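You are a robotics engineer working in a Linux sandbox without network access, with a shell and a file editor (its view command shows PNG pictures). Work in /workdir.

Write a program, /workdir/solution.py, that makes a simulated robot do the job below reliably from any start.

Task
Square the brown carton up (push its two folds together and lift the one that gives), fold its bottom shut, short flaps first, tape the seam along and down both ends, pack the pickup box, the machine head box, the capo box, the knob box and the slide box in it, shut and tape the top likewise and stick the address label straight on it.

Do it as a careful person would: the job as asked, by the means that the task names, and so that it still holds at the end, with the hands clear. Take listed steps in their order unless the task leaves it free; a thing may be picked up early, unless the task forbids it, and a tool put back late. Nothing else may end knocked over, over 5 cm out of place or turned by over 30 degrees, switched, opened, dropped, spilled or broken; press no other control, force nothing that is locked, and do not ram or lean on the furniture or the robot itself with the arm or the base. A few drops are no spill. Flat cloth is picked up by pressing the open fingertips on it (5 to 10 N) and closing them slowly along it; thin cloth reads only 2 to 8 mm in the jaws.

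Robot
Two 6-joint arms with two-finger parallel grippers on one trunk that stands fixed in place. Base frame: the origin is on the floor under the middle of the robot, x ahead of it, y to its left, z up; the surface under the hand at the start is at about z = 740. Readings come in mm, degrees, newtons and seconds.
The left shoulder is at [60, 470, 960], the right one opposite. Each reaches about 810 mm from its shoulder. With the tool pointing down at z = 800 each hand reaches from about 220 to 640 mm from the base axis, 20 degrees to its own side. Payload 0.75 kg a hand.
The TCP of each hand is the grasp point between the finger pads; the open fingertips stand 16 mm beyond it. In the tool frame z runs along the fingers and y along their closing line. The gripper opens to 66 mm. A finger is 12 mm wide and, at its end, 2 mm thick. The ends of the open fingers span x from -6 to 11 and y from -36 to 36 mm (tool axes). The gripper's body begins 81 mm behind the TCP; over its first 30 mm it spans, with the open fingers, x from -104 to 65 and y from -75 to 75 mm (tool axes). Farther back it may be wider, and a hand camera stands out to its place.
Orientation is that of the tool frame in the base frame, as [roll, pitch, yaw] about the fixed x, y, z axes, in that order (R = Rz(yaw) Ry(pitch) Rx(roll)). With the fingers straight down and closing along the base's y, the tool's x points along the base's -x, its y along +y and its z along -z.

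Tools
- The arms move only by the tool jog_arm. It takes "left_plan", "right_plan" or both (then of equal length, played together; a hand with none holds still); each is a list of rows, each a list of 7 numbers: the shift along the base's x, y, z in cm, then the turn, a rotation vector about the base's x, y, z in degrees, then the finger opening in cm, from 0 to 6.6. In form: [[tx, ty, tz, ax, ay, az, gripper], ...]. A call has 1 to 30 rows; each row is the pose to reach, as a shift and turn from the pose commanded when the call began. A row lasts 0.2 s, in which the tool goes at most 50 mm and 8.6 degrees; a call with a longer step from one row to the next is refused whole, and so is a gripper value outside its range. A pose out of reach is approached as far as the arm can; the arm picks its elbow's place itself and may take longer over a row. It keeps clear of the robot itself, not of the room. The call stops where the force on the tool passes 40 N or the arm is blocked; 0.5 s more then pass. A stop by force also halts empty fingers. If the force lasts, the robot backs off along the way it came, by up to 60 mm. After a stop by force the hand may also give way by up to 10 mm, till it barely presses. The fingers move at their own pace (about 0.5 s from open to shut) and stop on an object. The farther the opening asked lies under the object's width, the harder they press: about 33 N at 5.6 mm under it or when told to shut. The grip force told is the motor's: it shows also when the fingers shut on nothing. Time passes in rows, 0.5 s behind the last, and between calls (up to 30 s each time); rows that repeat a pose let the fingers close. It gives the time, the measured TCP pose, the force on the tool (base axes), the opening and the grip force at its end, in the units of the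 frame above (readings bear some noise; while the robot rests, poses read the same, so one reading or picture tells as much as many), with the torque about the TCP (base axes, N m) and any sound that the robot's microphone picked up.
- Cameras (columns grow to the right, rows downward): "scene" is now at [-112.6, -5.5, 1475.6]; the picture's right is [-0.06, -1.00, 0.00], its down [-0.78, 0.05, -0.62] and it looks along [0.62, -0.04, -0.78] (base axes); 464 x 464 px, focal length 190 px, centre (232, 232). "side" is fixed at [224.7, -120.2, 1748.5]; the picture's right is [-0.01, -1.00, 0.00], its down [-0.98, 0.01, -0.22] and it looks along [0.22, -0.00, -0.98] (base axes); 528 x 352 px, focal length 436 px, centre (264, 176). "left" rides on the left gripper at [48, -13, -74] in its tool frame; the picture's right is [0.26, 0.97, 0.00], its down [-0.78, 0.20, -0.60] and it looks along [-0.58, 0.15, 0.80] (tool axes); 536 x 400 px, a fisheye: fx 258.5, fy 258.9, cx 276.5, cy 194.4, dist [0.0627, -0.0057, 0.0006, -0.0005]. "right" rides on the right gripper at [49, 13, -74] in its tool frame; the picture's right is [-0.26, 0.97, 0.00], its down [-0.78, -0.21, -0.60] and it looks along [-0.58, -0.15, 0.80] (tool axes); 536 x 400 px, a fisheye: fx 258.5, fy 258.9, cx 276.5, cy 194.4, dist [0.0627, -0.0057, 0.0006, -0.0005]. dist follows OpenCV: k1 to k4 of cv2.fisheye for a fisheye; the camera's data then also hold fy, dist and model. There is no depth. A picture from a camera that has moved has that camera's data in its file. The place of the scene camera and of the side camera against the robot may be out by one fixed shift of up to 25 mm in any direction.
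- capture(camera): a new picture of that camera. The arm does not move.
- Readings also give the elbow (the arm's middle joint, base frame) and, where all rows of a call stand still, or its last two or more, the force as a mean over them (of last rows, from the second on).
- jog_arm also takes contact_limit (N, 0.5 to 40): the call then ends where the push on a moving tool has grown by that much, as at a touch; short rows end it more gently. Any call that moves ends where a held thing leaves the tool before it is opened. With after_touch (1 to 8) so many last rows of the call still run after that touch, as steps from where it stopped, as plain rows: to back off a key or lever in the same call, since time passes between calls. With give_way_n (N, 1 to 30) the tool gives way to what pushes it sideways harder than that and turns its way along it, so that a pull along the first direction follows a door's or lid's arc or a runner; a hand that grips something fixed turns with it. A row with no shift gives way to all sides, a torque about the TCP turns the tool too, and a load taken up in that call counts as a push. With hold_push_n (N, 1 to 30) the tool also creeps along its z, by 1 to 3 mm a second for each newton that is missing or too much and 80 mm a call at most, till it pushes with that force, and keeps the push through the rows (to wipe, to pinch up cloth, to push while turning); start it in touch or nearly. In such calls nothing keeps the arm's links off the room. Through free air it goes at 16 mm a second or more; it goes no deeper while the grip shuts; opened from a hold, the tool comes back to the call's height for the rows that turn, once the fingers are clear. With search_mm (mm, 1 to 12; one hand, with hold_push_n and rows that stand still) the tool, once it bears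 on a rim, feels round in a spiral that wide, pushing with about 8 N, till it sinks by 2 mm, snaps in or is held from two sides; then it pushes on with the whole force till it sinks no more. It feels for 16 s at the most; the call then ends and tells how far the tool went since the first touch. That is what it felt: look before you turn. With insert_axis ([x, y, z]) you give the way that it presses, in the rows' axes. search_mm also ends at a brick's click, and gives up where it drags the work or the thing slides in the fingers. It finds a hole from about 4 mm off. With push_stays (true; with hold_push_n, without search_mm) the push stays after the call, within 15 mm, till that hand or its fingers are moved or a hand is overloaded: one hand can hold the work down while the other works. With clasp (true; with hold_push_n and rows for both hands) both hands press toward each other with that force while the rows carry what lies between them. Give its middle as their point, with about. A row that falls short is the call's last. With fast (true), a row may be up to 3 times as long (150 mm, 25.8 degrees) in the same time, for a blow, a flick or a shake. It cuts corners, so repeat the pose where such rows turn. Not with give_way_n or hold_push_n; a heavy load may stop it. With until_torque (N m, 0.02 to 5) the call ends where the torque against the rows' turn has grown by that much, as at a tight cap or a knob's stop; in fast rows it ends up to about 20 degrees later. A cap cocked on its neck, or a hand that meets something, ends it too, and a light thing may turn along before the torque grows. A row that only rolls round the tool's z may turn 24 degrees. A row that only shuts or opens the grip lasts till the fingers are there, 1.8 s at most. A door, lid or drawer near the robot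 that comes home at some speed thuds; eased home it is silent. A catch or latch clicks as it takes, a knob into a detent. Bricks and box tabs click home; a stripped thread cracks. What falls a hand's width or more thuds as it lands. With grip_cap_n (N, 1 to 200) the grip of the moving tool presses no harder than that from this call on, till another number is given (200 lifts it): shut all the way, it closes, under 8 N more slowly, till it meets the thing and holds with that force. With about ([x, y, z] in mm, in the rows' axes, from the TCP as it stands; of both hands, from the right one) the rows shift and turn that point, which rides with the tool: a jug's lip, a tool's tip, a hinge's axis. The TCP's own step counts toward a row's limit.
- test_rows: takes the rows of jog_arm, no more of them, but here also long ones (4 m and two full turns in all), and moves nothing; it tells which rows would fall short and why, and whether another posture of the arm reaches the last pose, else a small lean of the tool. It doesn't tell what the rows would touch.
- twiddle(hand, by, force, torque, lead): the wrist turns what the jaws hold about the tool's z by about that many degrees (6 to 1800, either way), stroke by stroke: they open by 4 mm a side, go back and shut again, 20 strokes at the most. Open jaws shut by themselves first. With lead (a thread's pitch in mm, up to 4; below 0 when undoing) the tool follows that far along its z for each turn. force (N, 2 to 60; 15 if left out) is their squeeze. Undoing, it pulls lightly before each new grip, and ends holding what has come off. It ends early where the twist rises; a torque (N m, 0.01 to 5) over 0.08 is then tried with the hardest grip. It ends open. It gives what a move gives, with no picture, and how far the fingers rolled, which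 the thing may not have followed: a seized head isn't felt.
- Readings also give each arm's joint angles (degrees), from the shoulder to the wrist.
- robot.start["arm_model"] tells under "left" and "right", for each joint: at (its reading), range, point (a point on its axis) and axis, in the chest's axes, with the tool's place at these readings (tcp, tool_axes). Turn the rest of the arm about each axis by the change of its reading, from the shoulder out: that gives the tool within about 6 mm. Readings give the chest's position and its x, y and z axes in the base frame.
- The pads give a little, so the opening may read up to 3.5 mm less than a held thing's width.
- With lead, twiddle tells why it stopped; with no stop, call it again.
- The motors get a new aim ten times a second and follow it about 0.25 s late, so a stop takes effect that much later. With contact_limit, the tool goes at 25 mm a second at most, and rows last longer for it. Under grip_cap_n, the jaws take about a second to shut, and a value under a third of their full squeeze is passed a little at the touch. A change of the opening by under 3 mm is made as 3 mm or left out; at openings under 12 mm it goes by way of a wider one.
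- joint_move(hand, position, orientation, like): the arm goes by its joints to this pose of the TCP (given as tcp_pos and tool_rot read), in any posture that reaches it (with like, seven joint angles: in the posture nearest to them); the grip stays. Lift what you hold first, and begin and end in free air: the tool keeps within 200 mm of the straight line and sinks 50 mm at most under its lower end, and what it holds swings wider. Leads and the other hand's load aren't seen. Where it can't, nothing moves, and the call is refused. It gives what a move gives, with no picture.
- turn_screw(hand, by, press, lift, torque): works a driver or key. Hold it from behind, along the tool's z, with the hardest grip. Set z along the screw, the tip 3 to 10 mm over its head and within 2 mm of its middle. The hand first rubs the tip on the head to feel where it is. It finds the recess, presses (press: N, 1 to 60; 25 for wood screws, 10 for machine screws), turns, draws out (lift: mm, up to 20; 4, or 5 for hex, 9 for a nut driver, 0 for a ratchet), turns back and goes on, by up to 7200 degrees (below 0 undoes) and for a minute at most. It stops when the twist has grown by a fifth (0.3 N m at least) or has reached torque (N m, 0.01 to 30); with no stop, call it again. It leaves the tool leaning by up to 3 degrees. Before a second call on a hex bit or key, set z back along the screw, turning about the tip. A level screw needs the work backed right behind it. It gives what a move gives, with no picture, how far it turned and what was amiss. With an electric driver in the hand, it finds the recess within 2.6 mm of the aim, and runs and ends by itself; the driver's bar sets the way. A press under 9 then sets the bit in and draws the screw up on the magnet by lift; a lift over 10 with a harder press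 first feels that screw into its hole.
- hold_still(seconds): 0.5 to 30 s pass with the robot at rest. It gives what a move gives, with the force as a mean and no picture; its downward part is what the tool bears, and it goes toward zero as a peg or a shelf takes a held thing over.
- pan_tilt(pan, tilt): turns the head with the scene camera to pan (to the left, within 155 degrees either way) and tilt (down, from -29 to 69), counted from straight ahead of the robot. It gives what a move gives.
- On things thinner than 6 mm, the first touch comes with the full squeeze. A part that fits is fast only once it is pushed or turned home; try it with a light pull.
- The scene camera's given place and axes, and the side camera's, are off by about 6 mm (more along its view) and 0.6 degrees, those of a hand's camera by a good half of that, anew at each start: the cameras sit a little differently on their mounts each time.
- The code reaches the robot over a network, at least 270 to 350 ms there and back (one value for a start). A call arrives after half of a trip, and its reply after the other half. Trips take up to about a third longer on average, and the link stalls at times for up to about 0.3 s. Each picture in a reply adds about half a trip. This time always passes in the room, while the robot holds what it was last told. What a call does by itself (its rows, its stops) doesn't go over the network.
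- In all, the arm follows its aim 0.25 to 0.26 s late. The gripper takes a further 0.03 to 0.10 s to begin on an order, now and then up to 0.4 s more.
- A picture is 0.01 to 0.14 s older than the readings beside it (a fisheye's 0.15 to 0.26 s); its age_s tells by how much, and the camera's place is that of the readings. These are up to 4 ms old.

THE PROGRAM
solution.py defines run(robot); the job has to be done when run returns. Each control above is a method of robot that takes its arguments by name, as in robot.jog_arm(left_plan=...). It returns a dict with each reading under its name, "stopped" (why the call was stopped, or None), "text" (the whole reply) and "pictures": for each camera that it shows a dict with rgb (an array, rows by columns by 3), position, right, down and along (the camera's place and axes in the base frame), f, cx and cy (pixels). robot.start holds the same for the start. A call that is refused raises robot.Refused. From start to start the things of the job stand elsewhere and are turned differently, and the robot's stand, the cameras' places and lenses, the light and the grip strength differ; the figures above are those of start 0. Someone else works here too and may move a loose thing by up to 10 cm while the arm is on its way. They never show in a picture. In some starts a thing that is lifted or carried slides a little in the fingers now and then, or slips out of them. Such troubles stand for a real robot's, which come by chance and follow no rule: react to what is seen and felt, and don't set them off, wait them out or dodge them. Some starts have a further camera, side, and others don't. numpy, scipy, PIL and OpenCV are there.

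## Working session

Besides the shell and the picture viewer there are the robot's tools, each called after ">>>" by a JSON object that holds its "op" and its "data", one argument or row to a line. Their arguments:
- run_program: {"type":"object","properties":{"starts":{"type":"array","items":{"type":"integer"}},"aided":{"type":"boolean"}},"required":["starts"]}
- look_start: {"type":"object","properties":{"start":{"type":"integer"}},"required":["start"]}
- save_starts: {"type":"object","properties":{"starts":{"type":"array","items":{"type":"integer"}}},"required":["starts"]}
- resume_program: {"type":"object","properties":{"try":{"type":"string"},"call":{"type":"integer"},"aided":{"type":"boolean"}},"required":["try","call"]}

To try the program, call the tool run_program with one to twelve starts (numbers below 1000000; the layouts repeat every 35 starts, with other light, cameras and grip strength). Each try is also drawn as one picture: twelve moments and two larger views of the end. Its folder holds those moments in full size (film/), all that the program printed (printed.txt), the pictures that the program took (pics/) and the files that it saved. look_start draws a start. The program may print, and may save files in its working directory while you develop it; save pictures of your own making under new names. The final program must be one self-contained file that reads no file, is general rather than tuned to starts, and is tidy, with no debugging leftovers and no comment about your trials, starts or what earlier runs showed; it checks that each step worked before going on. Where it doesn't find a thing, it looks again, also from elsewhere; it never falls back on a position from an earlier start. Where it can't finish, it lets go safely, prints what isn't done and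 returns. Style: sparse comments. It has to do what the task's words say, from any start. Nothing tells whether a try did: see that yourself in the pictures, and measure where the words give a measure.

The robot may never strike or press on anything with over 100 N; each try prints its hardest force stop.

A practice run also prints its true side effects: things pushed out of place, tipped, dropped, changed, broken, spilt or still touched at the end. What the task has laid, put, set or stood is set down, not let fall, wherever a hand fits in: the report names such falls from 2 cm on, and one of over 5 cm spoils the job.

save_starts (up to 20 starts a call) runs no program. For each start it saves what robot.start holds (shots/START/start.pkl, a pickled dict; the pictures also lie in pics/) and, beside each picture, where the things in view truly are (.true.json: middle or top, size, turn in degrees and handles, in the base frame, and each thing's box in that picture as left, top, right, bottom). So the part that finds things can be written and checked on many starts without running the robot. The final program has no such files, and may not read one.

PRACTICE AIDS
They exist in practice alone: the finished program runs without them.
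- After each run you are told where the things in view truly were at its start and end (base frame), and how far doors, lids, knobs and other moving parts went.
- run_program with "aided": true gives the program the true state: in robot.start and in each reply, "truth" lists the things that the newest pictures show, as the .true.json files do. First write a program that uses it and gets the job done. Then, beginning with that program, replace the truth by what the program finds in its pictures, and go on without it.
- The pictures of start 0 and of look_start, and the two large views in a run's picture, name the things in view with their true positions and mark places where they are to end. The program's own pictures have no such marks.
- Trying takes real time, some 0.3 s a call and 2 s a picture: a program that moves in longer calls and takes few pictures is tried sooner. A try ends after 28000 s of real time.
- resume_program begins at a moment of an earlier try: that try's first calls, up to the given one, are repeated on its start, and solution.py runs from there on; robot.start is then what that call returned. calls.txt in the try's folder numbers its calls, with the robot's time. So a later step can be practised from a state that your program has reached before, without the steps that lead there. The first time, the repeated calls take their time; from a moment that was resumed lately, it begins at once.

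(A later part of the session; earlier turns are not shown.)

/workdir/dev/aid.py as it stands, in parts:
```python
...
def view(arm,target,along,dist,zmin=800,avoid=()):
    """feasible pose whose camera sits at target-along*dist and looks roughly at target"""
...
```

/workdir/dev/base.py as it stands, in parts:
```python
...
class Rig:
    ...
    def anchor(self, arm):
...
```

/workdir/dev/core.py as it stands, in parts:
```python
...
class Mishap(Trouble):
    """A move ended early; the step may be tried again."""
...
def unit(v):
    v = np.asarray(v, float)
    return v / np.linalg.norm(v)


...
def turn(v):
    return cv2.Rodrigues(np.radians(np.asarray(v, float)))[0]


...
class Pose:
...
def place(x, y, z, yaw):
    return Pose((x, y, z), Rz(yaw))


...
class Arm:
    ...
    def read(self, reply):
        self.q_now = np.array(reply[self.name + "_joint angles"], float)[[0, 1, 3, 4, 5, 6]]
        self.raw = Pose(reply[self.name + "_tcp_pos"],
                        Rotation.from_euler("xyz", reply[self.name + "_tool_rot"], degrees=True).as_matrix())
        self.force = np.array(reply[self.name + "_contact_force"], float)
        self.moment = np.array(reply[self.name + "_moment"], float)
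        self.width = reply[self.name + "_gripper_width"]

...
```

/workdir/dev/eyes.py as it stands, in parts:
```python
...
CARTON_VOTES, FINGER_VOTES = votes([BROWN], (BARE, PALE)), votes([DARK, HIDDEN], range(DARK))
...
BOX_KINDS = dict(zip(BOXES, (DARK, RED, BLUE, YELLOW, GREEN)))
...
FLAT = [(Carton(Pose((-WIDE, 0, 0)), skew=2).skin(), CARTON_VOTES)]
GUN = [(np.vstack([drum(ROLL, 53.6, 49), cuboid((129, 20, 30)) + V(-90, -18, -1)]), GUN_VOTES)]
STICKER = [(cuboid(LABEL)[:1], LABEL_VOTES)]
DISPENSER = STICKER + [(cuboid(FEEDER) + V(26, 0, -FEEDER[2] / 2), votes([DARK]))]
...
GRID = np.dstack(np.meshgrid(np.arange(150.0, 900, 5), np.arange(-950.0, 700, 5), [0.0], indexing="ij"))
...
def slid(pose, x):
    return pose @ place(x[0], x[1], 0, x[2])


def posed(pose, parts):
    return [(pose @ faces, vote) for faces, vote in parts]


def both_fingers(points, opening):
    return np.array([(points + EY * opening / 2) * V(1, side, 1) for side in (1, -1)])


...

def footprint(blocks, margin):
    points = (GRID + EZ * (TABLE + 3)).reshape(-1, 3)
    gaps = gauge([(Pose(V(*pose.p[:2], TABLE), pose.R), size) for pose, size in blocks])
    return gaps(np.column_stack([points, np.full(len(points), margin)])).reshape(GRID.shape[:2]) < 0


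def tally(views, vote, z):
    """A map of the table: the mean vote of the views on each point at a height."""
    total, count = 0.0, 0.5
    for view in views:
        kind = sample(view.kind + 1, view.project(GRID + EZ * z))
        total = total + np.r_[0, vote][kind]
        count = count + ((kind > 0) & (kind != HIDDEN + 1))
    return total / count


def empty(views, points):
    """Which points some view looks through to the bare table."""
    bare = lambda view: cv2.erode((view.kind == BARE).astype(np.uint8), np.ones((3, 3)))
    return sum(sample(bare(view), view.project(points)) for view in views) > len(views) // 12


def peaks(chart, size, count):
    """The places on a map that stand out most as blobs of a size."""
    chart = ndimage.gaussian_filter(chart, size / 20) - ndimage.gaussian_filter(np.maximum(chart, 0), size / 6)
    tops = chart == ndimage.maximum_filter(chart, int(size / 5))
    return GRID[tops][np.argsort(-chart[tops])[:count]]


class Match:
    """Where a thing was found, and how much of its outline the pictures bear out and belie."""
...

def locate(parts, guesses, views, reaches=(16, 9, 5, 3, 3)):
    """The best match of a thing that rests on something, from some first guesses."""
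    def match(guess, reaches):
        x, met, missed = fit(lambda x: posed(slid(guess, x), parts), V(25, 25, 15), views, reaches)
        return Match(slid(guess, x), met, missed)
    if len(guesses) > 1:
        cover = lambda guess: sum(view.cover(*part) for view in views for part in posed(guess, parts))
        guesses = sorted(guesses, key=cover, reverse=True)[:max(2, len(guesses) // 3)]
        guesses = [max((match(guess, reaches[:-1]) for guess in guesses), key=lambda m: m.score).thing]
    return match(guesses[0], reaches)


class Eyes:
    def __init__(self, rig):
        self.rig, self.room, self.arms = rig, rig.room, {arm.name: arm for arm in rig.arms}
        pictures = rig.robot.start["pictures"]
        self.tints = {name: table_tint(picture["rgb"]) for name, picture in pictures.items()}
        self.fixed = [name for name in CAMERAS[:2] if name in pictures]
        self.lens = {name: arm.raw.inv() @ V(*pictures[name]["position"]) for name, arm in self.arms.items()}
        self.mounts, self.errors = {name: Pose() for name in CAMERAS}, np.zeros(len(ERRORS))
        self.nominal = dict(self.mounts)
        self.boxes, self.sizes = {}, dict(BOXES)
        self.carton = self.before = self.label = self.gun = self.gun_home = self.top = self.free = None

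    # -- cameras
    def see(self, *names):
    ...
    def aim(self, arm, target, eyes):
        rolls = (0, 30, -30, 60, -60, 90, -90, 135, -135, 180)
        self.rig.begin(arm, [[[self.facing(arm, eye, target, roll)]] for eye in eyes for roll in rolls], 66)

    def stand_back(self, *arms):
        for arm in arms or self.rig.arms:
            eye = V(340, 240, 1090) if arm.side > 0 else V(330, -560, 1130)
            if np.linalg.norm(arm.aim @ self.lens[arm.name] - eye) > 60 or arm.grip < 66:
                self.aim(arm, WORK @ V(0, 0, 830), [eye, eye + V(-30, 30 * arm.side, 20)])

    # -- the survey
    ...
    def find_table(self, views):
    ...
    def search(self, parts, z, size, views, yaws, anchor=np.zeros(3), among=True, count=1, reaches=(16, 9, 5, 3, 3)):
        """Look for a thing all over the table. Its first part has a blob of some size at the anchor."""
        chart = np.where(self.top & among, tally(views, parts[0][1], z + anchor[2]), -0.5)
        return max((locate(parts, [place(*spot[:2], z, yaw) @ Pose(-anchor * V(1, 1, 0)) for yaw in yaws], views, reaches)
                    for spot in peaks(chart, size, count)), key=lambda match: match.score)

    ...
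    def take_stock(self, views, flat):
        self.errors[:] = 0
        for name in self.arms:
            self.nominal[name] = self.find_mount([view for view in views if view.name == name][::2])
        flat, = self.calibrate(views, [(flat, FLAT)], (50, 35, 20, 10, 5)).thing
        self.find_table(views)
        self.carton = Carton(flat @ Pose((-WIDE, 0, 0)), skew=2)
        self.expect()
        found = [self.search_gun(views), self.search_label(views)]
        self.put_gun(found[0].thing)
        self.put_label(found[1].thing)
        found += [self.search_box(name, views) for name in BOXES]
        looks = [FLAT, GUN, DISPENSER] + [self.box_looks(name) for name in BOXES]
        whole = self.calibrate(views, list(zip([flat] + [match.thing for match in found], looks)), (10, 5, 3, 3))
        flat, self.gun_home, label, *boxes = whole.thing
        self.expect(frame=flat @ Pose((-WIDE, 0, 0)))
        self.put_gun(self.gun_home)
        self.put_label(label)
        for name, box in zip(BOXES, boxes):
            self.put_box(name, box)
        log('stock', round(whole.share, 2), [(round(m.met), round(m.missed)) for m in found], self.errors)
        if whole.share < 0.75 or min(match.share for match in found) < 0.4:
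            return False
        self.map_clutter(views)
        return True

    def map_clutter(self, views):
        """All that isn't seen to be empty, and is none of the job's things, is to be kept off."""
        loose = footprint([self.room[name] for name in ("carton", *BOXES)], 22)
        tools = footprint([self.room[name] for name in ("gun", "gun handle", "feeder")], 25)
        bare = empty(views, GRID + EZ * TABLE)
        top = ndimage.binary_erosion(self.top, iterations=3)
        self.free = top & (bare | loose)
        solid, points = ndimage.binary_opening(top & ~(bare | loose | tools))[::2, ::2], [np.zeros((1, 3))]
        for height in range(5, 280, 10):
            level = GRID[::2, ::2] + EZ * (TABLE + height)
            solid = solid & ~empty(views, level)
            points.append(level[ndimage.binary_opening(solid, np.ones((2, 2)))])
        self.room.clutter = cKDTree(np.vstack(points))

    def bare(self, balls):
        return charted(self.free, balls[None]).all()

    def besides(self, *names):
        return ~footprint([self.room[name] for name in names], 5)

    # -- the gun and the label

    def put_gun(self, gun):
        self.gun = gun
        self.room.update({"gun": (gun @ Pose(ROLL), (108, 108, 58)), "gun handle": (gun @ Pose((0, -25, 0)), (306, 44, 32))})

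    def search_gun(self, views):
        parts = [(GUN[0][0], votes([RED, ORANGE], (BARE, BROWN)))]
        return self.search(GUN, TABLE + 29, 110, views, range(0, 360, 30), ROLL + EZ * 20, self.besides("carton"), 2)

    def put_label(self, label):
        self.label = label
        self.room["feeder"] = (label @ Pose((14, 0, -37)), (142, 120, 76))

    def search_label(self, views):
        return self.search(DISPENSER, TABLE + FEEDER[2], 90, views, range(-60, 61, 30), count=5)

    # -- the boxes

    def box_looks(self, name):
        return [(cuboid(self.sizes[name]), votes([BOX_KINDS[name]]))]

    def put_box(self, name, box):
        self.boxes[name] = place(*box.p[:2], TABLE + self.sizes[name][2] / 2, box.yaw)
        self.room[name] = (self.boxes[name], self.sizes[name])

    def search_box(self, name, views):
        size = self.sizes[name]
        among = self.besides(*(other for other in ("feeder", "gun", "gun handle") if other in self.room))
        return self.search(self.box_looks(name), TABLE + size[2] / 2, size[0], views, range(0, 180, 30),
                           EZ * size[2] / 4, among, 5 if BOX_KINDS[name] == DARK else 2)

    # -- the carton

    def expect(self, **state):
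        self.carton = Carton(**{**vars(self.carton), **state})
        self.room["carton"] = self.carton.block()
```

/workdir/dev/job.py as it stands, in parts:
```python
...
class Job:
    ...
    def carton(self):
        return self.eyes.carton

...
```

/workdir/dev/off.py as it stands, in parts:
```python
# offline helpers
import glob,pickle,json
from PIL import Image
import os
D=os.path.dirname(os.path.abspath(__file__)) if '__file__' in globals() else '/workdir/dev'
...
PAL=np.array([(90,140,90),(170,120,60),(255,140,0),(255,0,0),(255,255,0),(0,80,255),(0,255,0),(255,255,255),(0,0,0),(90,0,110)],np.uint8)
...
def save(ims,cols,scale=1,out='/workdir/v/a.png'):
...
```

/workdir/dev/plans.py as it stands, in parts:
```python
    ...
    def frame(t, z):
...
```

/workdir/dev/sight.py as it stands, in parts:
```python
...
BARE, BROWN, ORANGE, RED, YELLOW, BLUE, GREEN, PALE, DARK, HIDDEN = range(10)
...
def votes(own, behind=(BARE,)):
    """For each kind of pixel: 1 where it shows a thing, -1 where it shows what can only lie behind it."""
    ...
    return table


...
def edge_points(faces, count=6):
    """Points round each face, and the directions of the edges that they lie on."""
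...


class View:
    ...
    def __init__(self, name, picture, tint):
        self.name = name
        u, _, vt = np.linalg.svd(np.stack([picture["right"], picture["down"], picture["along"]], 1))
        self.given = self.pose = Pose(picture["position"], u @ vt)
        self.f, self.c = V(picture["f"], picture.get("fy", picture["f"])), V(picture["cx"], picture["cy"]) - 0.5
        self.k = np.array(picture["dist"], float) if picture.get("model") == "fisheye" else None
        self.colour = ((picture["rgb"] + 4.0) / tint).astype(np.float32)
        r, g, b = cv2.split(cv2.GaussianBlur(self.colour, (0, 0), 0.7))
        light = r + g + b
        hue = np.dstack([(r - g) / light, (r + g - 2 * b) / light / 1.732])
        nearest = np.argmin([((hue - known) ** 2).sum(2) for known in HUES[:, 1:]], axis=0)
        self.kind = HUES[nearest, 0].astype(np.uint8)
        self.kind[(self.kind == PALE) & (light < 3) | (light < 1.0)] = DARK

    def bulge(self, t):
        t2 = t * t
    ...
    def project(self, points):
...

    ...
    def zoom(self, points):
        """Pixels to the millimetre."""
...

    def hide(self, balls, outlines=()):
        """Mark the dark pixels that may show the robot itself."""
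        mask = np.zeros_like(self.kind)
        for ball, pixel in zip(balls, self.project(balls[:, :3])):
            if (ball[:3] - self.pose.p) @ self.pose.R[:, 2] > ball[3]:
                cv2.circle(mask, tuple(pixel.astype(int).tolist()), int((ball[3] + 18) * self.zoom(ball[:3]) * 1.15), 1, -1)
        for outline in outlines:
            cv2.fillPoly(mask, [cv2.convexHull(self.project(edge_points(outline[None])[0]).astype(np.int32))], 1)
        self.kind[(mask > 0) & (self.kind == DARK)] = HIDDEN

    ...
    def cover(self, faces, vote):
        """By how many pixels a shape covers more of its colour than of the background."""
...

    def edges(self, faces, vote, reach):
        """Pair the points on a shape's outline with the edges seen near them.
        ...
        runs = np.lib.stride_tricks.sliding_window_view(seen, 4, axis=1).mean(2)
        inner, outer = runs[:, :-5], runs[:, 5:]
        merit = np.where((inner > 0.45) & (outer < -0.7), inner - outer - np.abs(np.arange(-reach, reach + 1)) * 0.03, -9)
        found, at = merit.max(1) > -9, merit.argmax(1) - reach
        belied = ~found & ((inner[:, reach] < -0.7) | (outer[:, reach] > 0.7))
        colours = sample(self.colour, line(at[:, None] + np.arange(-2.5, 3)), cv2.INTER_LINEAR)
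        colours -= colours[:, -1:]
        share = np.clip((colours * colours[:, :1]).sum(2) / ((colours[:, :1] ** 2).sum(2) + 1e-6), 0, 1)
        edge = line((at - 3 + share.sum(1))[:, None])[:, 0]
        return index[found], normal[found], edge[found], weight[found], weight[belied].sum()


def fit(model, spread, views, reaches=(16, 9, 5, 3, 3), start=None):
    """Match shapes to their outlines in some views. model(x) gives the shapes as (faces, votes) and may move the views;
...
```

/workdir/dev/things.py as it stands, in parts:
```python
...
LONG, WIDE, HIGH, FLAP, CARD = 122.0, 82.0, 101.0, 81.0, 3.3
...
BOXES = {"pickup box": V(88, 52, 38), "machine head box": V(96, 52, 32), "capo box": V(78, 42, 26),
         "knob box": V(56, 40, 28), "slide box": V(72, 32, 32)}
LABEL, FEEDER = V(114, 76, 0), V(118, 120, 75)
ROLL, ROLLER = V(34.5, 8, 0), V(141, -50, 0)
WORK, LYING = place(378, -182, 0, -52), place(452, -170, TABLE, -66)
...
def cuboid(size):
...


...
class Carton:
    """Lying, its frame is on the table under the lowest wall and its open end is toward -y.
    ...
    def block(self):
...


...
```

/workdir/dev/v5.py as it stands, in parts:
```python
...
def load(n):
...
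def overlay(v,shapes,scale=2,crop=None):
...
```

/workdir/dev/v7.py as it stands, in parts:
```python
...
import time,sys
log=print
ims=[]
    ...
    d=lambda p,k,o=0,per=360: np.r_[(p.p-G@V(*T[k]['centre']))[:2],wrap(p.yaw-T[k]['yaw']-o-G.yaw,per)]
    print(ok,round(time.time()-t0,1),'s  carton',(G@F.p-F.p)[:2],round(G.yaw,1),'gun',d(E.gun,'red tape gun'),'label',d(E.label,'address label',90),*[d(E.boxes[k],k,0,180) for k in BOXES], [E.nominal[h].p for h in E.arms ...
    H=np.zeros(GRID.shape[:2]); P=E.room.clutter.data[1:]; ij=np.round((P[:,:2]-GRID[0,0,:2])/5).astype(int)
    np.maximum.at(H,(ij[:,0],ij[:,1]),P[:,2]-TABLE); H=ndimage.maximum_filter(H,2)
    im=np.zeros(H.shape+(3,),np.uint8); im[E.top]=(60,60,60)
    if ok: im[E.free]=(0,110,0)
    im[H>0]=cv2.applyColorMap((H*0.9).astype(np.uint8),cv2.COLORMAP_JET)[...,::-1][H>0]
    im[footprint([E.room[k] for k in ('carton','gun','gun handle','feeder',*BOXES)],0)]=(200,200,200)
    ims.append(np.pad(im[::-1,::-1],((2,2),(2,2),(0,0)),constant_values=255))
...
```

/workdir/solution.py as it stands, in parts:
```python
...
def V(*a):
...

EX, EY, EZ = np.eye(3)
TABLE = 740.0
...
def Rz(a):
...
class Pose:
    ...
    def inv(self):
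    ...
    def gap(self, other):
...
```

View /workdir/v/a.png

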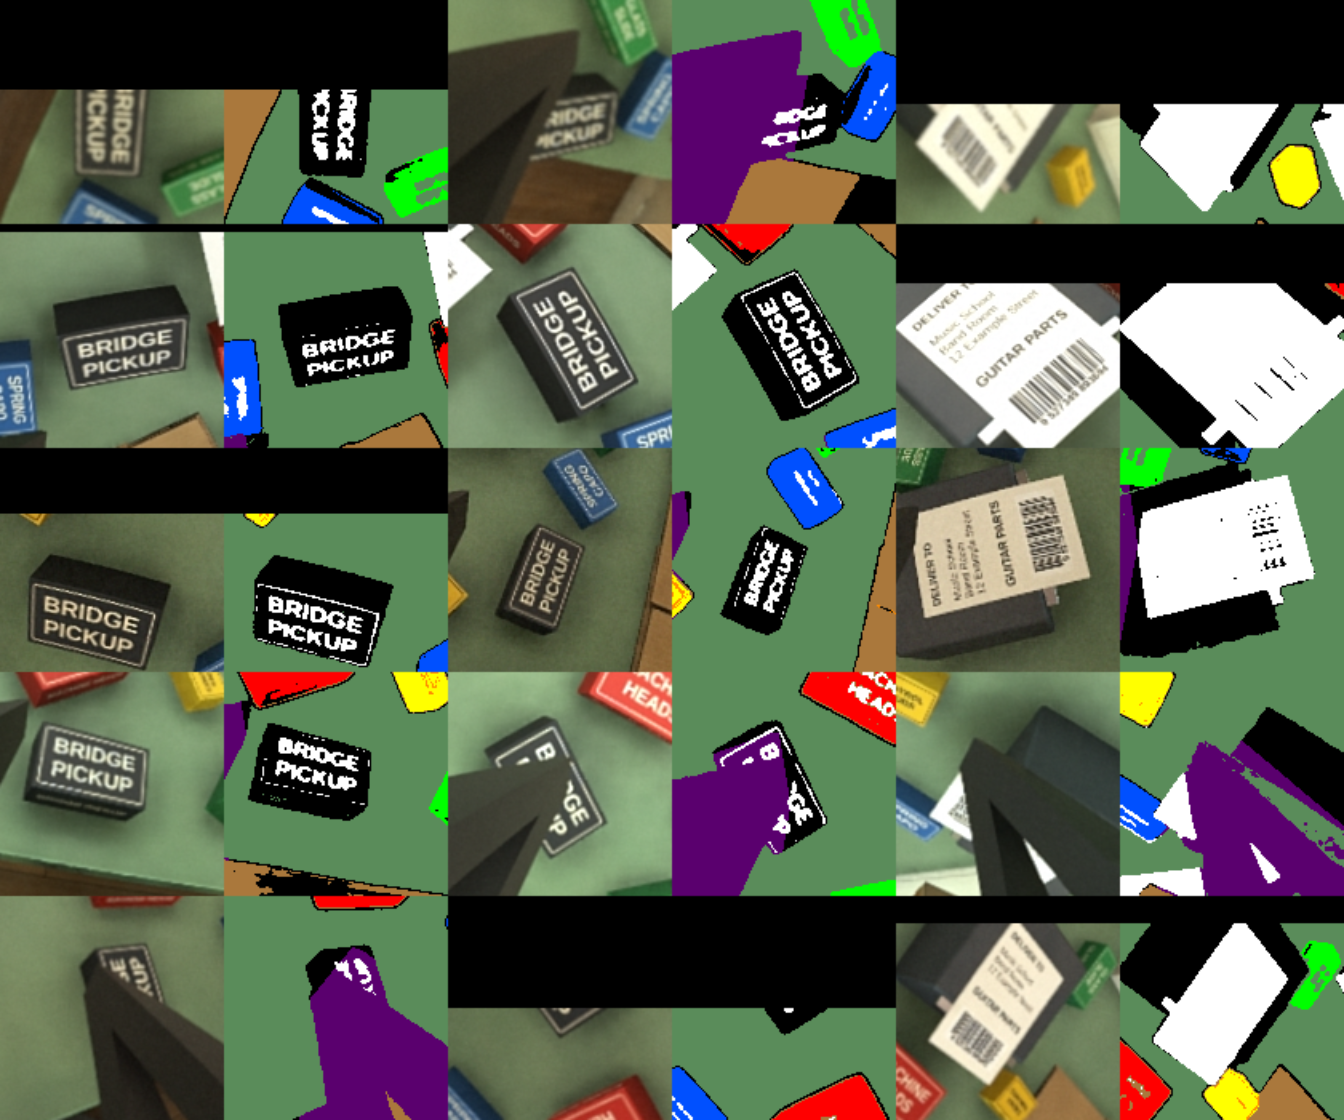

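```bash
cd /workdir/dev; python3 - <<'EOF'
s=open('sight.py').read()
s=s.replace('''        self.kind[(self.kind == PALE) & (light < 3) | (light < 1.0)] = DARK
''','''        self.kind[(self.kind == PALE) & (light < 3) | (light < 1.0)] = DARK
        self.dim = (self.kind == DARK) | (self.kind == BARE) & (light < 1.6)
''').replace('self.kind[(mask > 0) & (self.kind == DARK)] = HIDDEN','self.kind[(mask > 0) & self.dim] = HIDDEN')
open('sight.py','w').write(s)
e=open('eyes.py').read()
e=e[:e.index('    # -- the gun and the label')]
e=e.replace('looks = [FLAT, GUN, DISPENSER]','looks = [FLAT, GUN, STICKER]')
e=e.replace('''        chart = np.where(self.top & among, tally(views, parts[0][1], z + anchor[2]), -0.5)
        return max((locate(parts, [place(*spot[:2], z, yaw) @ Pose(-anchor * V(1, 1, 0)) for yaw in yaws], views, reaches)
                    for spot in peaks(chart, size, count)), key=lambda match: match.score)''',
'''        spots = peaks(tally(views, parts[0][1], z + anchor[2]), size, self.top & among)[:count]
        return best(locate(parts, [place(*spot[:2], z, yaw) @ Pose(-anchor * V(1, 1, 0)) for yaw in yaws], views, reaches)
                    for spot in spots)''')
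e=e.replace('''def peaks(chart, size, count):
    """The places on a map that stand out most as blobs of a size."""
    chart = ndimage.gaussian_filter(chart, size / 20) - ndimage.gaussian_filter(np.maximum(chart, 0), size / 6)
    tops = chart == ndimage.maximum_filter(chart, int(size / 5))
    return GRID[tops][np.argsort(-chart[tops])[:count]]''','''def peaks(chart, size, among):
    """The places on a map that stand out as blobs of a size, the clearest first."""
    chart = ndimage.gaussian_filter(chart, size / 25) - ndimage.gaussian_filter(np.maximum(chart, 0), size / 7)
    tops = among & (chart == ndimage.maximum_filter(chart, int(size / 8)))
    return GRID[tops][np.argsort(-chart[tops])]''')
e=e.replace('''def locate(parts''','''def best(matches):
    return max(matches, key=lambda match: match.score, default=Match(None, 0, 0))


def locate(parts''').replace('guesses = [max((match(guess, reaches[:-1]) for guess in guesses), key=lambda m: m.score).thing]','guesses = [best(match(guess, reaches[:-1]) for guess in guesses).thing]')
e=e.replace('''class Eyes:''','''def in_hand(parts, tool, hold, views):
    """How a held thing has settled between the fingers: the tool in its frame."""
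    moved = lambda x: hold @ Pose(x[:3], turn(x[3:])).inv()
    x, met, missed = fit(lambda x: posed(tool @ moved(x).inv(), parts), V(8, 1, 8, 1.5, 8, 1.5), views, (30, 18, 9, 5, 3))
    return Match(moved(x), met, missed)


def varied(carton, x):
    return Carton(slid(carton.frame, x), carton.standing, np.clip(carton.skew + x[3], 1, 130), carton.flaps + x[4:], carton.floored)


def leeway(carton):
    """How far the carton's place, skew and flaps may differ from what is expected."""
    return V(20, 20, 8, 1e-3 if carton.floored else 5, *[12 if carton.skew > 60 else 1e-3] * 4)


def match_carton(carton, views):
    x, met, missed = fit(lambda x: [(varied(carton, x).skin(), CARTON_VOTES)], leeway(carton), views, (20, 12, 7, 4, 3, 3))
    return Match(varied(carton, x), met, missed)


def grope_for_carton(carton, views):
    """A first guess at a carton that is far from what was expected, from the area that it covers."""
    weights = [1 / (np.count_nonzero(view.kind == BROWN) + 3000) for view in views]

    def merit(x):
        skin = varied(carton, x).skin()
        return sum(weight * view.cover(skin, CARTON_VOTES) for weight, view in zip(weights, views)) - np.abs(x).sum() / 5000
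    x, steps = np.zeros(8), np.diag([30, 30, 8, 12, 15, 15, 15, 15])
    for span in (4, 4, 3, 2):
        for k in range(8):
            if leeway(varied(carton, x))[k] > 1:
                tries = [x + steps[k] * n for n in range(-2 * span, 2 * span + 1) if k > 2 or abs(n) <= span]
                x = max((y for y in tries if np.all(np.abs(carton.flaps + y[4:] - 30) < 75)), key=merit, default=x)
        steps = steps * 0.7
    return varied(carton, x)


class Eyes:''')
e=e.replace('''        self.carton = self.before = self.label = self.gun = self.gun_home = self.top = self.free = None
''','''        self.carton = self.last_seen = self.label = self.gun = self.top = self.free = None
        self.aside = np.zeros(3)
''')
e=e.replace('''            eye = V(340, 240, 1090) if arm.side > 0 else V(330, -560, 1130)
            if np.linalg.norm(arm.aim @ self.lens[arm.name] - eye) > 60 or arm.grip < 66:
                self.aim(arm, WORK @ V(0, 0, 830), [eye, eye + V(-30, 30 * arm.side, 20)])
''','''            eye = (V(340, 240, 1090) if arm.side > 0 else V(330, -560, 1130)) + self.aside
            if np.linalg.norm(arm.aim @ self.lens[arm.name] - eye) > 45 or arm.grip < 66:
                self.aim(arm, WORK @ V(0, 0, 830), [eye, eye + V(-30, 30 * arm.side, 20)])

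    def lost(self, name):
        """The next look will be from elsewhere."""
        self.aside = Rz(self.rig.dice.uniform(0, 360)) @ V(70, 0, 0)
        return Mishap(f"the {name} isn't to be seen")
''')
e=e.replace('''        self.carton = Carton(flat @ Pose((-WIDE, 0, 0)), skew=2)
        self.expect()
        found = [self.search_gun(views), self.search_label(views)]
        self.put_gun(found[0].thing)
        self.put_label(found[1].thing)
        found += [self.search_box(name, views) for name in BOXES]
''','''        self.carton = self.last_seen = Carton(flat @ Pose((-WIDE, 0, 0)), skew=2)
        self.expect()
        found = [self.search_gun(views), self.search_label(views)]
        if min(match.share for match in found) < 0.5:
            return False
        self.put_gun(found[0].thing)
        self.put_label(found[1].thing)
        found += [self.search_box(name, BOXES[name], views) for name in BOXES]
        if min(match.share for match in found) < 0.5:
            return False
''').replace('[self.box_looks(name) for name in BOXES]','[box_looks(name, size) for name, size in BOXES.items()]')
e=e.replace('''        flat, self.gun_home, label, *boxes = whole.thing''','''        flat, gun, label, *boxes = whole.thing''').replace('self.put_gun(self.gun_home)','self.put_gun(gun)')
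e=e.replace('''        if whole.share < 0.75 or min(match.share for match in found) < 0.4:
            return False
        self.map_clutter(views)
        return True
''','''        if whole.share > 0.75:
            self.map_clutter(views)
        return whole.share > 0.75
''').replace(", [(round(m.met), round(m.missed)) for m in found], self.errors)",", [(round(m.met), round(m.missed)) for m in found])")
e=e.replace('''def both_fingers(''','''def box_looks(name, size):
    vote = votes([BOX_KINDS[name]])
    vote[PALE] = 0.6
    return [(cuboid(size), vote)]


def both_fingers(''')
e=e.replace('''        return ~footprint([self.room[name] for name in names], 5)
''','''        taken = footprint([self.room[name] for name in names if name in self.room], 5)
        return ~taken & (ndimage.binary_erosion(self.top, iterations=3) if self.free is None else self.free)
''')
e=e.replace('''        self.free = top & (bare | loose)
''','''        self.free = top & (bare | loose | tools)
''')
e+='''    # -- the gun and the label

    def put_gun(self, gun):
        self.gun = gun
        self.room.update({"gun": (gun @ Pose(ROLL), (108, 108, 58)), "gun handle": (gun @ Pose((0, -35, 0)), (310, 58, 40))})

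    def search_gun(self, views):
        return self.search(GUN, TABLE + 29, 110, views, range(0, 360, 30), ROLL + EZ * 20, self.besides("feeder"), 3)

    def look_at_gun(self):
        views = self.see(*self.fixed, "right")
        match = locate(GUN, [self.gun], views, (25, 14, 7, 4, 3))
        if match.share < 0.7:
            match = best([match, self.search_gun(views)])
        check('gun', match)
        if match.share < 0.55:
            raise self.lost("tape gun")
        self.put_gun(match.thing)
        return self.gun

    def gun_in_hand(self, arm, hold):
        match = in_hand(GUN, arm.now, hold, self.see())
        check('gun', Match(arm.now @ match.thing.inv(), match.met, match.missed), hold.gap(match.thing))
        return match.thing if match.share > 0.5 else hold

    def put_label(self, label):
        self.label = label
        self.room["feeder"] = (label @ Pose((14, 0, -37)), (142, 120, 76))

    def search_label(self, views):
        match = self.search(DISPENSER, TABLE + FEEDER[2], 90, views, range(-90, 91, 30), among=self.besides("gun"), count=6)
        return locate(STICKER, [match.thing], views, (5, 3, 3)) if match.thing else match

    def look_at_label(self):
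        views = self.see(*self.fixed, "left")
        match = locate(STICKER, [self.label], views)
        if match.share < 0.6:
            match = best([match, self.search_label(views)])
        check('label', match)
        if match.share < 0.5:
            raise self.lost("label")
        self.put_label(match.thing)
        return self.label

    # -- the boxes

    def put_box(self, name, box):
        self.boxes[name] = place(*box.p[:2], TABLE + self.sizes[name][2] / 2, box.yaw)
        self.room[name] = (self.boxes[name], self.sizes[name])

    def search_box(self, name, size, views):
        return self.search(box_looks(name, size), TABLE + size[2] / 2, BOXES[name][0], views, range(0, 180, 30), EZ * size[2] / 4,
                           self.besides("feeder", "gun", "gun handle"), 10 if BOX_KINDS[name] == DARK else 3)

    def find_box(self, name, views, reaches=(16, 9, 5, 3, 3)):
        """False where a box is neither where it was nor elsewhere on the table, on any of its sides."""
        size = self.sizes[name]
        match = locate(box_looks(name, size), [self.boxes[name]], views, reaches)
        if match.missed > 0.4 * match.met + 3:
            for order in ([0, 1, 2], [0, 2, 1], [1, 2, 0]):
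                other = self.search_box(name, BOXES[name][order], views)
                if other.share > 0.6 and other.score > max(4, 1.15 * match.score):
                    match, size = other, BOXES[name][order]
        check(name, match, size)
        if match.share > 0.55 and match.met > 4:
            self.sizes[name] = size
            self.put_box(name, match.thing)
        return match.share > 0.55 or match.missed < 3

    def look_at_boxes(self):
        views = self.see()
        for name in list(self.boxes):
            if not self.find_box(name, views) and not self.hunt(name):
                raise self.lost(name)

    def hunt(self, name):
        """Look for a box from both sides of the place where it was."""
        target = self.boxes[name].p
        self.stand_back()
        views = self.see()
        for arm in self.rig.arms:
            eyes = [target + unit(arm.shoulder - target) * V(far, far, 0) + EZ * 330 for far in (100, 180, 260, 340)]
            with suppress(Mishap):
                self.aim(arm, target, eyes)
                views += self.see(arm.name)
            self.stand_back(arm)
        return self.find_box(name, views)

    def look_at_box(self, name, arm):
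        return self.boxes[name] if self.find_box(name, self.see(*self.fixed, arm.name), (30, 18, 9, 5, 3)) else None

    def box_in_hand(self, name, arm, hold):
        (faces, vote), = box_looks(name, self.sizes[name])
        vote[BROWN] = -1
        match = in_hand([(faces, vote)], arm.now, hold, self.see(*self.fixed, arm.name))
        check(name, Match(arm.now @ match.thing.inv(), match.met, match.missed), hold.gap(match.thing))
        return match.thing if match.share > 0.7 and match.met > 12 else hold

    # -- the carton

    def expect(self, **state):
        self.carton = Carton(**{**vars(self.carton), **state})
        self.room["carton"] = self.carton.block()

    def look_at_carton(self):
        views = self.see()
        match = match_carton(self.carton, views)
        for guess in (self.carton, self.last_seen):
            if match.share < 0.9:
                other = match_carton(grope_for_carton(guess, views), views)
                match = other if other.score > match.score + 0.05 * match.met else match
        check('carton', match, views)
        if match.share < 0.6:
            raise self.lost("carton")
        self.carton = self.last_seen = match.thing
        self.expect()
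        return self.carton
'''
open('eyes.py','w').write(e)
EOF
sed -i "s/^log=print/log=print; check=lambda *a:0/" v7.py; python3 v7.py 2>&1 | cut -c1-250 | sed 's/\[array.*//'
```

```text
== 8 rough [ 1.8 16.5  0. ] 1 0.98
Traceback (most recent call last):
  File "/workdir/dev/v7.py", line 10, in <module>
    ok=E.take_stock(views,m.thing); G=E.carton.frame@Pose((82,0,0))@F.inv()
  File "<string>", line 276, in take_stock
  File "<string>", line 325, in search_gun
  File "<string>", line 315, in besides
  File "<string>", line 44, in footprint
  File "<string>", line 164, in gauge
ValueError: not enough values to unpack (expected 3, got 0)
```

```bash
cd /workdir/dev; python3 - <<'EOF'
e=open('eyes.py').read()
a=e.index('def footprint('); b=e.index('def tally(')
e=e[:a]+e[b:]
e=e.replace('''        loose = footprint([self.room[name] for name in ("carton", *BOXES)], 22)
        tools = footprint([self.room[name] for name in ("gun", "gun handle", "feeder")], 25)
        bare = empty(views, GRID + EZ * TABLE)
        top = ndimage.binary_erosion(self.top, iterations=3)
        self.free = top & (bare | loose | tools)
        solid, points = ndimage.binary_opening(top & ~(bare | loose | tools))[::2, ::2], [np.zeros((1, 3))]
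''','''        top = ndimage.binary_erosion(self.top, iterations=3)
        self.free = top & (empty(views, GRID + EZ * TABLE) | self.under(("carton", "gun", "feeder", *BOXES), 24))
        solid, points = ndimage.binary_opening(top & ~self.free)[::2, ::2], [np.zeros((1, 3))]
''')
e=e.replace('''    def besides(self, *names):
        taken = footprint([self.room[name] for name in names if name in self.room], 5)
        return ~taken & (ndimage.binary_erosion(self.top, iterations=3) if self.free is None else self.free)
''','''    def under(self, names, margin):
        """The part of the map that some of the room's blocks stand on."""
        return np.any([np.all(np.abs(pose.inv() @ GRID)[..., :2] < np.divide(size, 2)[:2] + margin, axis=2)
                       for name, (pose, size) in self.room.items() if name.startswith(names)], axis=0)

    def besides(self, *names):
        return ~self.under(names, 5) & (ndimage.binary_erosion(self.top, iterations=3) if self.free is None else self.free)
''').replace('self.besides("feeder", "gun", "gun handle")','self.besides("feeder", "gun")')
open('eyes.py','w').write(e)
EOF
sed -i "s/footprint(\[E.room\[k\] for k in ('carton','gun','gun handle','feeder',\*BOXES)\],0)/E.under(('carton','gun','feeder',*BOXES),0)/; s/, \[E.nominal\[h\].p for h in E.arms\])/)/" v7.py; python3 v7.py 2>&1 | cut -c1-250 | grep -v rough
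```

```text
stock 0.96 [(553, 20), (144, 32), (183, 29), (288, 12), (414, 1), (379, 5), (310, 32)]
True 10.0 s  carton [ 2.6 -0.6] 0.4 gun [-0.8 -0.1 -0.1] label [ 3.1 -1.1 -0.3] [ 374.7 -597.3  -40.7] [ 2.8  0.4 -0.1] [ 1.   1.  -0.7] [ 1.4 -0.2 -0.5] [ 0.1 -0.1  0.2]
stock 0.95 [(405, 53), (252, 26), (207, 79), (472, 3), (436, 2), (293, 1), (127, 20)]
True 10.3 s  carton [4.8 2.6] -0.0 gun [0.6 1.3 0. ] label [-3.1 -0.9  0.2] [-2.1 -1.3 -0.1] [-2.2 -1.4  0.3] [-1.7 -1.  -0. ] [-1.9 -0.2  0.4] [ 321.  -525.6   33.4]
stock 0.94 [(471, 41), (207, 26), (407, 150), (395, 0), (403, 10), (245, 1), (335, 27)]
True 10.5 s  carton [-5.6 -0.2] -0.2 gun [0.2 0.7 0.4] label [ 0.8 -1.7  0.1] [ 0.4 -0.6 -0.3] [ 0.6 -1.5  0.1] [ 0.4 -1.4  0.2] [ 0.8 -0.6  0.1] [-0.6 -1.4 -0.4]
stock 0.92 [(514, 62), (142, 32), (213, 35), (216, 21), (390, 50), (210, 5), (168, 19)]
True 9.9 s  carton [-2.8  3.7] 0.3 gun [-1.8  1.9 -0.1] label [ 2.3 -1.9 -0.9] [297.9 -75.8 -85.1] [ 319.9 -279.8   76. ] [ 0.9 -0.5 -0.2] [ 3.2 -0.1 -0.7] [ 79.8 -62.   32.9]
stock 0.95 [(512, 47), (177, 20), (145, 23), (305, 27), (412, 15), (423, 13), (384, 86)]
True 9.9 s  carton [-3.6  0.7] -0.5 gun [4.4 1.6 1. ] label [-3.2  1.  -0.1] [ 403.2 -221.     2.2] [-3.6 -0.1  0.3] [-2.1  2.2  0.4] [-2.5  0.8  0.4] [-1.8 -0.8 -0.3]
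stock 0.92 [(452, 40), (145, 52), (154, 41), (513, 29), (167, 62), (427, 25), (227, 28)]
True 9.6 s  carton [-6.5 -0.5] -0.0 gun [3.6 1.3 1. ] label [-2.   0.7 -0.5] [ 408.9 -498.1  -40.8] [-2.3  0.4  0.5] [-1.9 -0.1  0.3] [-0.9 -0.3  0.4] [-1.4  0.8 -0.2]
stock 0.96 [(377, 50), (273, 25), (222, 73), (504, 0), (528, 4), (341, 0), (258, 40)]
True 9.9 s  carton [-5.7 -0.9] -0.1 gun [1.5 1.6 0.9] label [-0.7 -1.  -0.1] [-1.2 -0.4 -0.3] [-0.6 -0.5  0. ] [-0.7 -0.7  0.3] [-0.9 -0.6 -0.3] [-1.7 -0.8  0. ]
```

```bash
cd /workdir/dev; python3 - <<'EOF'
e=open('eyes.py').read()
e=e.replace('''def box_looks(name, size):
    vote = votes([BOX_KINDS[name]])
    vote[PALE] = 0.6
    return [(cuboid(size), vote)]
''','''def box_looks(name, size, behind=(BARE,)):
    return [(cuboid(size), votes([BOX_KINDS[name]], behind))]
''').replace('''        (faces, vote), = box_looks(name, self.sizes[name])
        vote[BROWN] = -1
        match = in_hand([(faces, vote)], arm.now''','''        match = in_hand(box_looks(name, self.sizes[name], (BARE, BROWN)), arm.now''')
open('eyes.py','w').write(e)
EOF
cat >> v7.py <<'EOF'
EOF
sed -i "s/^    H=np.zeros/    k='pickup box'; pk=peaks(tally(views,votes([DARK]),TABLE+28),88,E.besides('feeder','gun')\&ndimage.binary_erosion(E.top,iterations=3)); print('rank',np.argmin(np.linalg.norm(pk[:,:2]-T[k]['centre'][:2],axis=1)),len(pk))\n    H=np.zeros/; s/ok=E.take_stock(views,m.thing);/ok=E.take_stock(views,m.thing); fr=E.free; E.free=None;/; s/if ok: im\[E.free\]/if ok: im[fr]/" v7.py; python3 v7.py 2>&1 | cut -c1-250 | grep -v rough
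```

```text
stock 0.96 [(553, 20), (144, 32), (186, 75), (290, 11), (413, 2), (379, 5), (310, 32)]
True 10.4 s  carton [ 2.6 -0.6] 0.4 gun [-0.9 -0.1 -0.1] label [ 3.3 -1.1 -0.3] [ 2.5  1.1 -0.8] [2.8 0.3 0. ] [ 0.9  1.  -0.5] [ 1.4 -0.2 -0.6] [0.  0.1 0.3]
rank 3 21
stock 0.95 [(405, 53), (252, 26), (205, 73), (471, 2), (434, 2), (293, 0), (376, 13)]
True 10.2 s  carton [4.6 2.6] -0.1 gun [ 0.6  1.3 -0. ] label [-3.  -0.8  0.2] [-2.2 -1.2  0. ] [-2.2 -1.3  0.3] [-1.7 -1.   0.1] [-1.8 -0.2  0.4] [-2.3 -0.9  0.1]
rank 8 26
stock 0.94 [(471, 41), (207, 26), (409, 137), (393, 1), (401, 11), (245, 0), (347, 33)]
True 10.4 s  carton [-5.7 -0.1] -0.2 gun [0.2 0.7 0.4] label [ 0.8 -1.7  0.1] [ 0.5 -0.5 -0.3] [ 0.5 -1.5  0.1] [ 0.5 -1.4  0.2] [ 0.7 -0.7  0.1] [-0.6 -1.4 -0.4]
rank 3 34
stock 0.89 [(514, 62), (142, 32), (304, 178), (201, 15), (390, 50), (210, 5), (251, 106)]
True 10.7 s  carton [-2.6  4. ] 0.2 gun [-2.1  1.8 -0.3] label [ 2.8 -1.6 -0.9] [ 2.2  0.  -0.3] [ 3.7  0.3 -0.7] [ 1.2 -0.4 -0.2] [ 3.2  0.5 -0.7] [ 0.5 -1.5  0.6]
rank 3 26
stock 0.93 [(512, 47), (177, 20), (194, 152), (305, 29), (406, 15), (423, 13), (384, 86)]
True 10.3 s  carton [-4.  1.] -0.5 gun [4.3 1.6 1.1] label [-2.9  1.  -0.1] [-2.3 -0.4  0.3] [-3.2 -0.2  0.2] [-2.   2.1  0.4] [-2.3  0.8  0.4] [-1.6 -0.9 -0.3]
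rank 6 28
stock 0.91 [(452, 40), (145, 52), (222, 161), (518, 26), (170, 56), (427, 25), (236, 31)]
True 10.5 s  carton [-6.6 -0.5] -0.0 gun [3.5 1.2 1. ] label [-1.8  0.7 -0.5] [-3.2 -0.4 -0.8] [-2.3  0.4  0.6] [-1.9 -0.1  0.4] [-0.9 -0.4  0.3] [-1.3  0.9 -0.4]
rank 4 28
stock 0.96 [(377, 50), (273, 25), (220, 66), (505, 0), (524, 4), (345, 0), (258, 41)]
True 10.4 s  carton [-5.8 -0.9] -0.1 gun [1.5 1.6 0.9] label [-0.6 -1.  -0.1] [-1.3 -0.4 -0.3] [-0.6 -0.6  0. ] [-0.7 -0.7  0.3] [-0.9 -0.7 -0.2] [-1.7 -0.8  0. ]
rank 3 24
```

```bash
cd /workdir/dev; cat > v8.py <<'EOF'
exec(open('/workdir/dev/v5.py').read())
ims=[]
def crop(v,p,im,r=50):
    c=v.project(p).astype(int); im=np.pad(im,((r,r),(r,r),(0,0))); c=np.clip(c,0,np.array(im.shape[1::-1])-2*r); return im[c[1]:c[1]+2*r,c[0]:c[0]+2*r]
for n in (1,13,24):
    E,views,T=load(n); k='pickup box'
    p=V(*T[k]['centre']); near=[v for v in views if np.all(np.abs(v.project(p)-V(268,170))<V(230,140))][:8:2]
    for v in near: ims+=[crop(v,p,v.rgb),crop(v,p,PAL[v.kind]),crop(v,p,cv2.applyColorMap(np.clip(v.colour.sum(2)*80,0,255).astype(np.uint8),cv2.COLORMAP_JET)[...,::-1])]
save(ims,6,2)
EOF
python3 v8.py
```

```text
(no output)
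```

View /workdir/v/a.png

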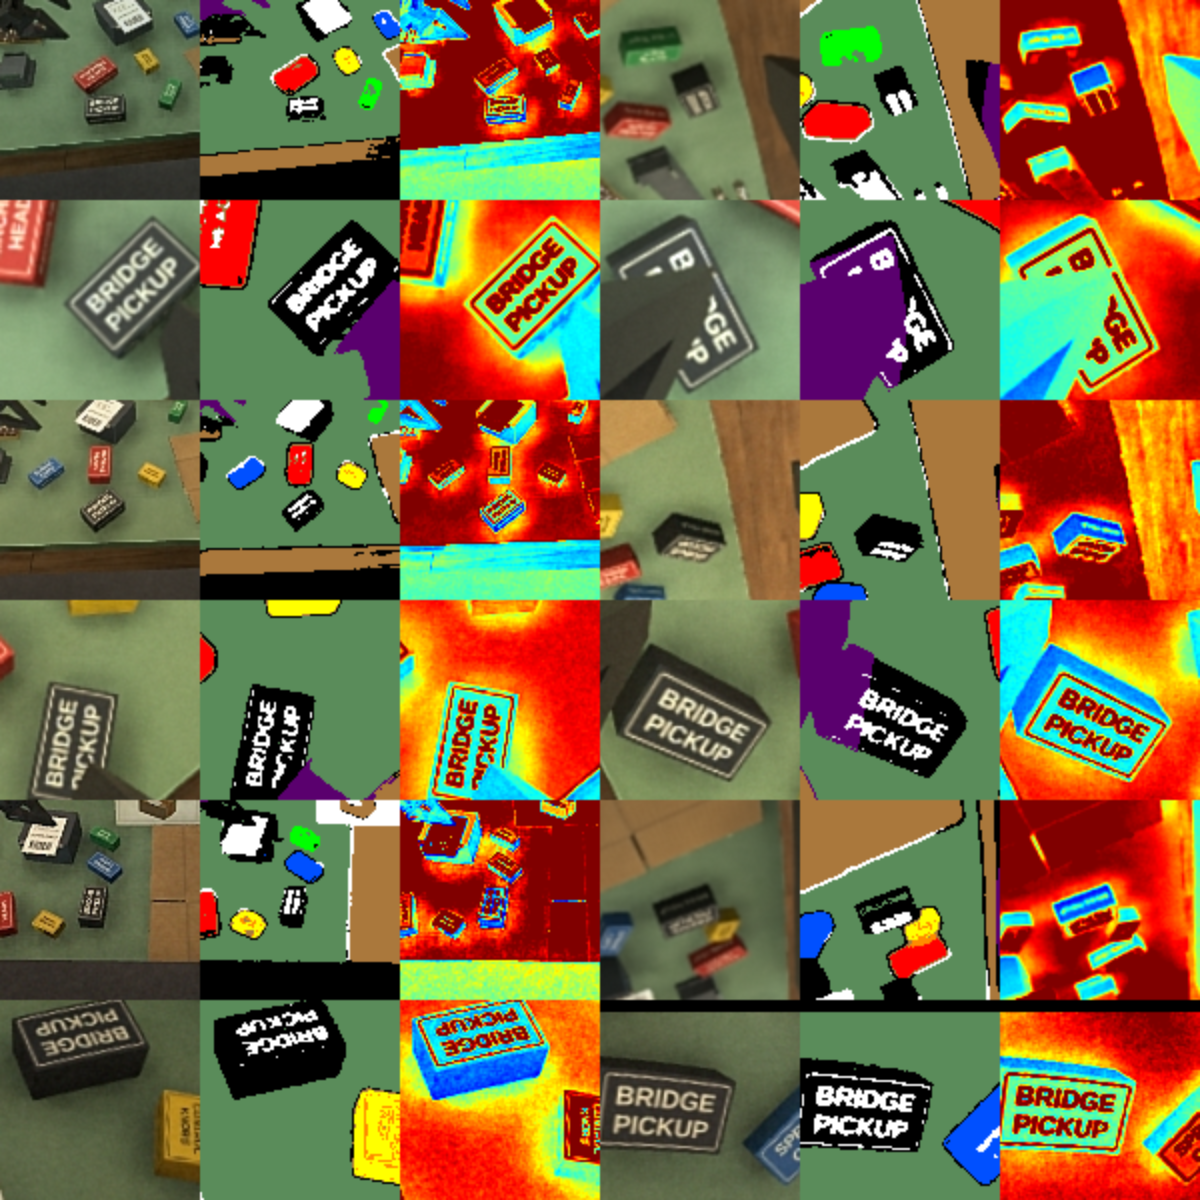

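```bash
cd /workdir/dev; python3 - <<'EOF'
s=open('sight.py').read()
s=s.replace("edge = line((at - 3 + share.sum(1))[:, None])[:, 0]","edge = line((at + np.clip(share.sum(1) - 3, -1.2, 1.2))[:, None])[:, 0]")
open('sight.py','w').write(s)
e=open('eyes.py').read()
e=e.replace("10 if BOX_KINDS[name] == DARK else 3","20 if BOX_KINDS[name] == DARK else 3")
open('eyes.py','w').write(e)
EOF
python3 v7.py 2>&1 | cut -c1-250 | grep -v "rough\|rank"
```

```text
stock 0.97 [(553, 20), (142, 34), (198, 65), (284, 17), (413, 1), (379, 7), (320, 24)]
True 12.7 s  carton [ 2.4 -0.7] 0.4 gun [-0.8  0.1 -0.1] label [ 3.2 -1.1 -0.3] [ 2.5  1.2 -0.8] [2.7 0.2 0.1] [ 1.1  0.9 -0.5] [ 1.4 -0.3 -0.6] [-0.  -0.   0.2]
stock 0.96 [(403, 52), (251, 27), (210, 67), (472, 2), (431, 3), (293, 0), (383, 9)]
True 12.5 s  carton [4.4 2.5] -0.1 gun [0.7 1.4 0.1] label [-3.  -0.8  0.2] [-2.3 -1.3  0.1] [-2.1 -1.4  0.3] [-1.7 -1.   0.1] [-1.8 -0.1  0.4] [-2.2 -0.9  0.1]
stock 0.96 [(469, 41), (207, 26), (446, 96), (395, 0), (405, 8), (243, 3), (347, 31)]
True 11.9 s  carton [-5.9 -0.2] -0.2 gun [0.2 0.8 0.4] label [ 0.8 -1.6  0.1] [ 0.5 -0.4 -0.3] [ 0.6 -1.4  0.2] [ 0.4 -1.3  0.2] [ 0.7 -0.5  0.1] [-0.6 -1.3 -0.3]
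stock 0.92 [(520, 59), (140, 36), (318, 167), (196, 14), (392, 45), (211, 1), (273, 84)]
True 12.6 s  carton [-2.5  3.9] 0.2 gun [-2.2  1.9 -0.3] label [ 2.7 -1.8 -0.9] [ 2.1 -0.  -0.4] [ 3.7  0.1 -0.6] [ 1.1 -0.5 -0.1] [ 3.1  0.4 -0.5] [ 0.3 -1.6  0.4]
stock 0.94 [(513, 44), (175, 22), (222, 130), (305, 28), (409, 12), (424, 12), (408, 64)]
True 12.7 s  carton [-4.3  1. ] -0.5 gun [4.3 1.7 1. ] label [-2.9  1.  -0.1] [-2.3 -0.3  0.2] [-3.2 -0.2  0.2] [-2.   2.2  0.4] [-2.3  0.8  0.5] [-1.6 -0.7 -0.1]
stock 0.92 [(459, 35), (145, 53), (253, 124), (515, 37), (164, 63), (425, 27), (240, 31)]
True 12.5 s  carton [-6.8 -0.8] -0.0 gun [3.6 1.3 1. ] label [-2.   0.8 -0.4] [-3.  -0.3  0. ] [-2.4  0.4  0.7] [-1.8 -0.1  0.1] [-0.9 -0.4  0.4] [-1.4  1.1 -0.3]
stock 0.97 [(379, 51), (275, 25), (254, 32), (506, 0), (528, 1), (345, 0), (260, 38)]
True 11.9 s  carton [-6.  -0.9] -0.1 gun [1.6 1.7 0.9] label [-0.6 -1.  -0.1] [-1.3 -0.3 -0.2] [-0.6 -0.6  0. ] [-0.7 -0.7  0.3] [-0.9 -0.7 -0.2] [-1.7 -0.9 -0. ]
```

```bash
cd /workdir/dev; cat > v8.py <<'EOF'
exec(open('/workdir/dev/v5.py').read())
log=print; check=lambda *a:0
ims=[]
for n in (1,24):
    E,views,T=load(n); k='pickup box'
    E.find_table(views[:2]); m=E.search(FLAT,TABLE,260,views[:2],range(-120,60,30),reaches=(12,8,5,3)); E.take_stock(views,m.thing)
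    (f,vote),=posed(E.boxes[k],box_looks(k,BOXES[k])); R=[]
    for v in views:
        e=v.edges(f,vote,3)
        if e:
            gap=((v.project(edge_points(f)[0][e[0]])-e[2])*e[1]).sum(1); R.append((e[4]+e[3][np.abs(gap)>1.8].sum(),v,e,gap))
    for _,v,e,gap in sorted(R,key=lambda r:-r[0])[:3]:
        print(v.name,round(e[3].sum()),round(e[4]),np.percentile(gap,[10,50,90]),round(v.zoom(f.mean((0,1))),2))
        ims.append(overlay(v,[f],4,200)); v.rgb=PAL[v.kind]; ims.append(overlay(v,[f],4,200))
save(ims,4,0.8)
EOF
python3 v8.py
```

```text
stock 0.94 [(509, 44), (177, 20), (219, 135), (302, 31), (409, 12), (426, 11), (409, 63)]
left 62 0 [-0.2  0.4  2.9] 0.89
right 41 0 [-0.3 -0.   2.2] 0.76
left 33 1 [0.3 1.8 2.2] 0.82
stock 0.92 [(518, 58), (142, 34), (317, 168), (197, 14), (395, 45), (211, 3), (271, 83)]
left 45 1 [0.  1.2 3.5] 0.93
left 32 0 [-0.3  1.2  2.2] 0.75
left 33 0 [-0.6  0.   2.2] 0.87
```

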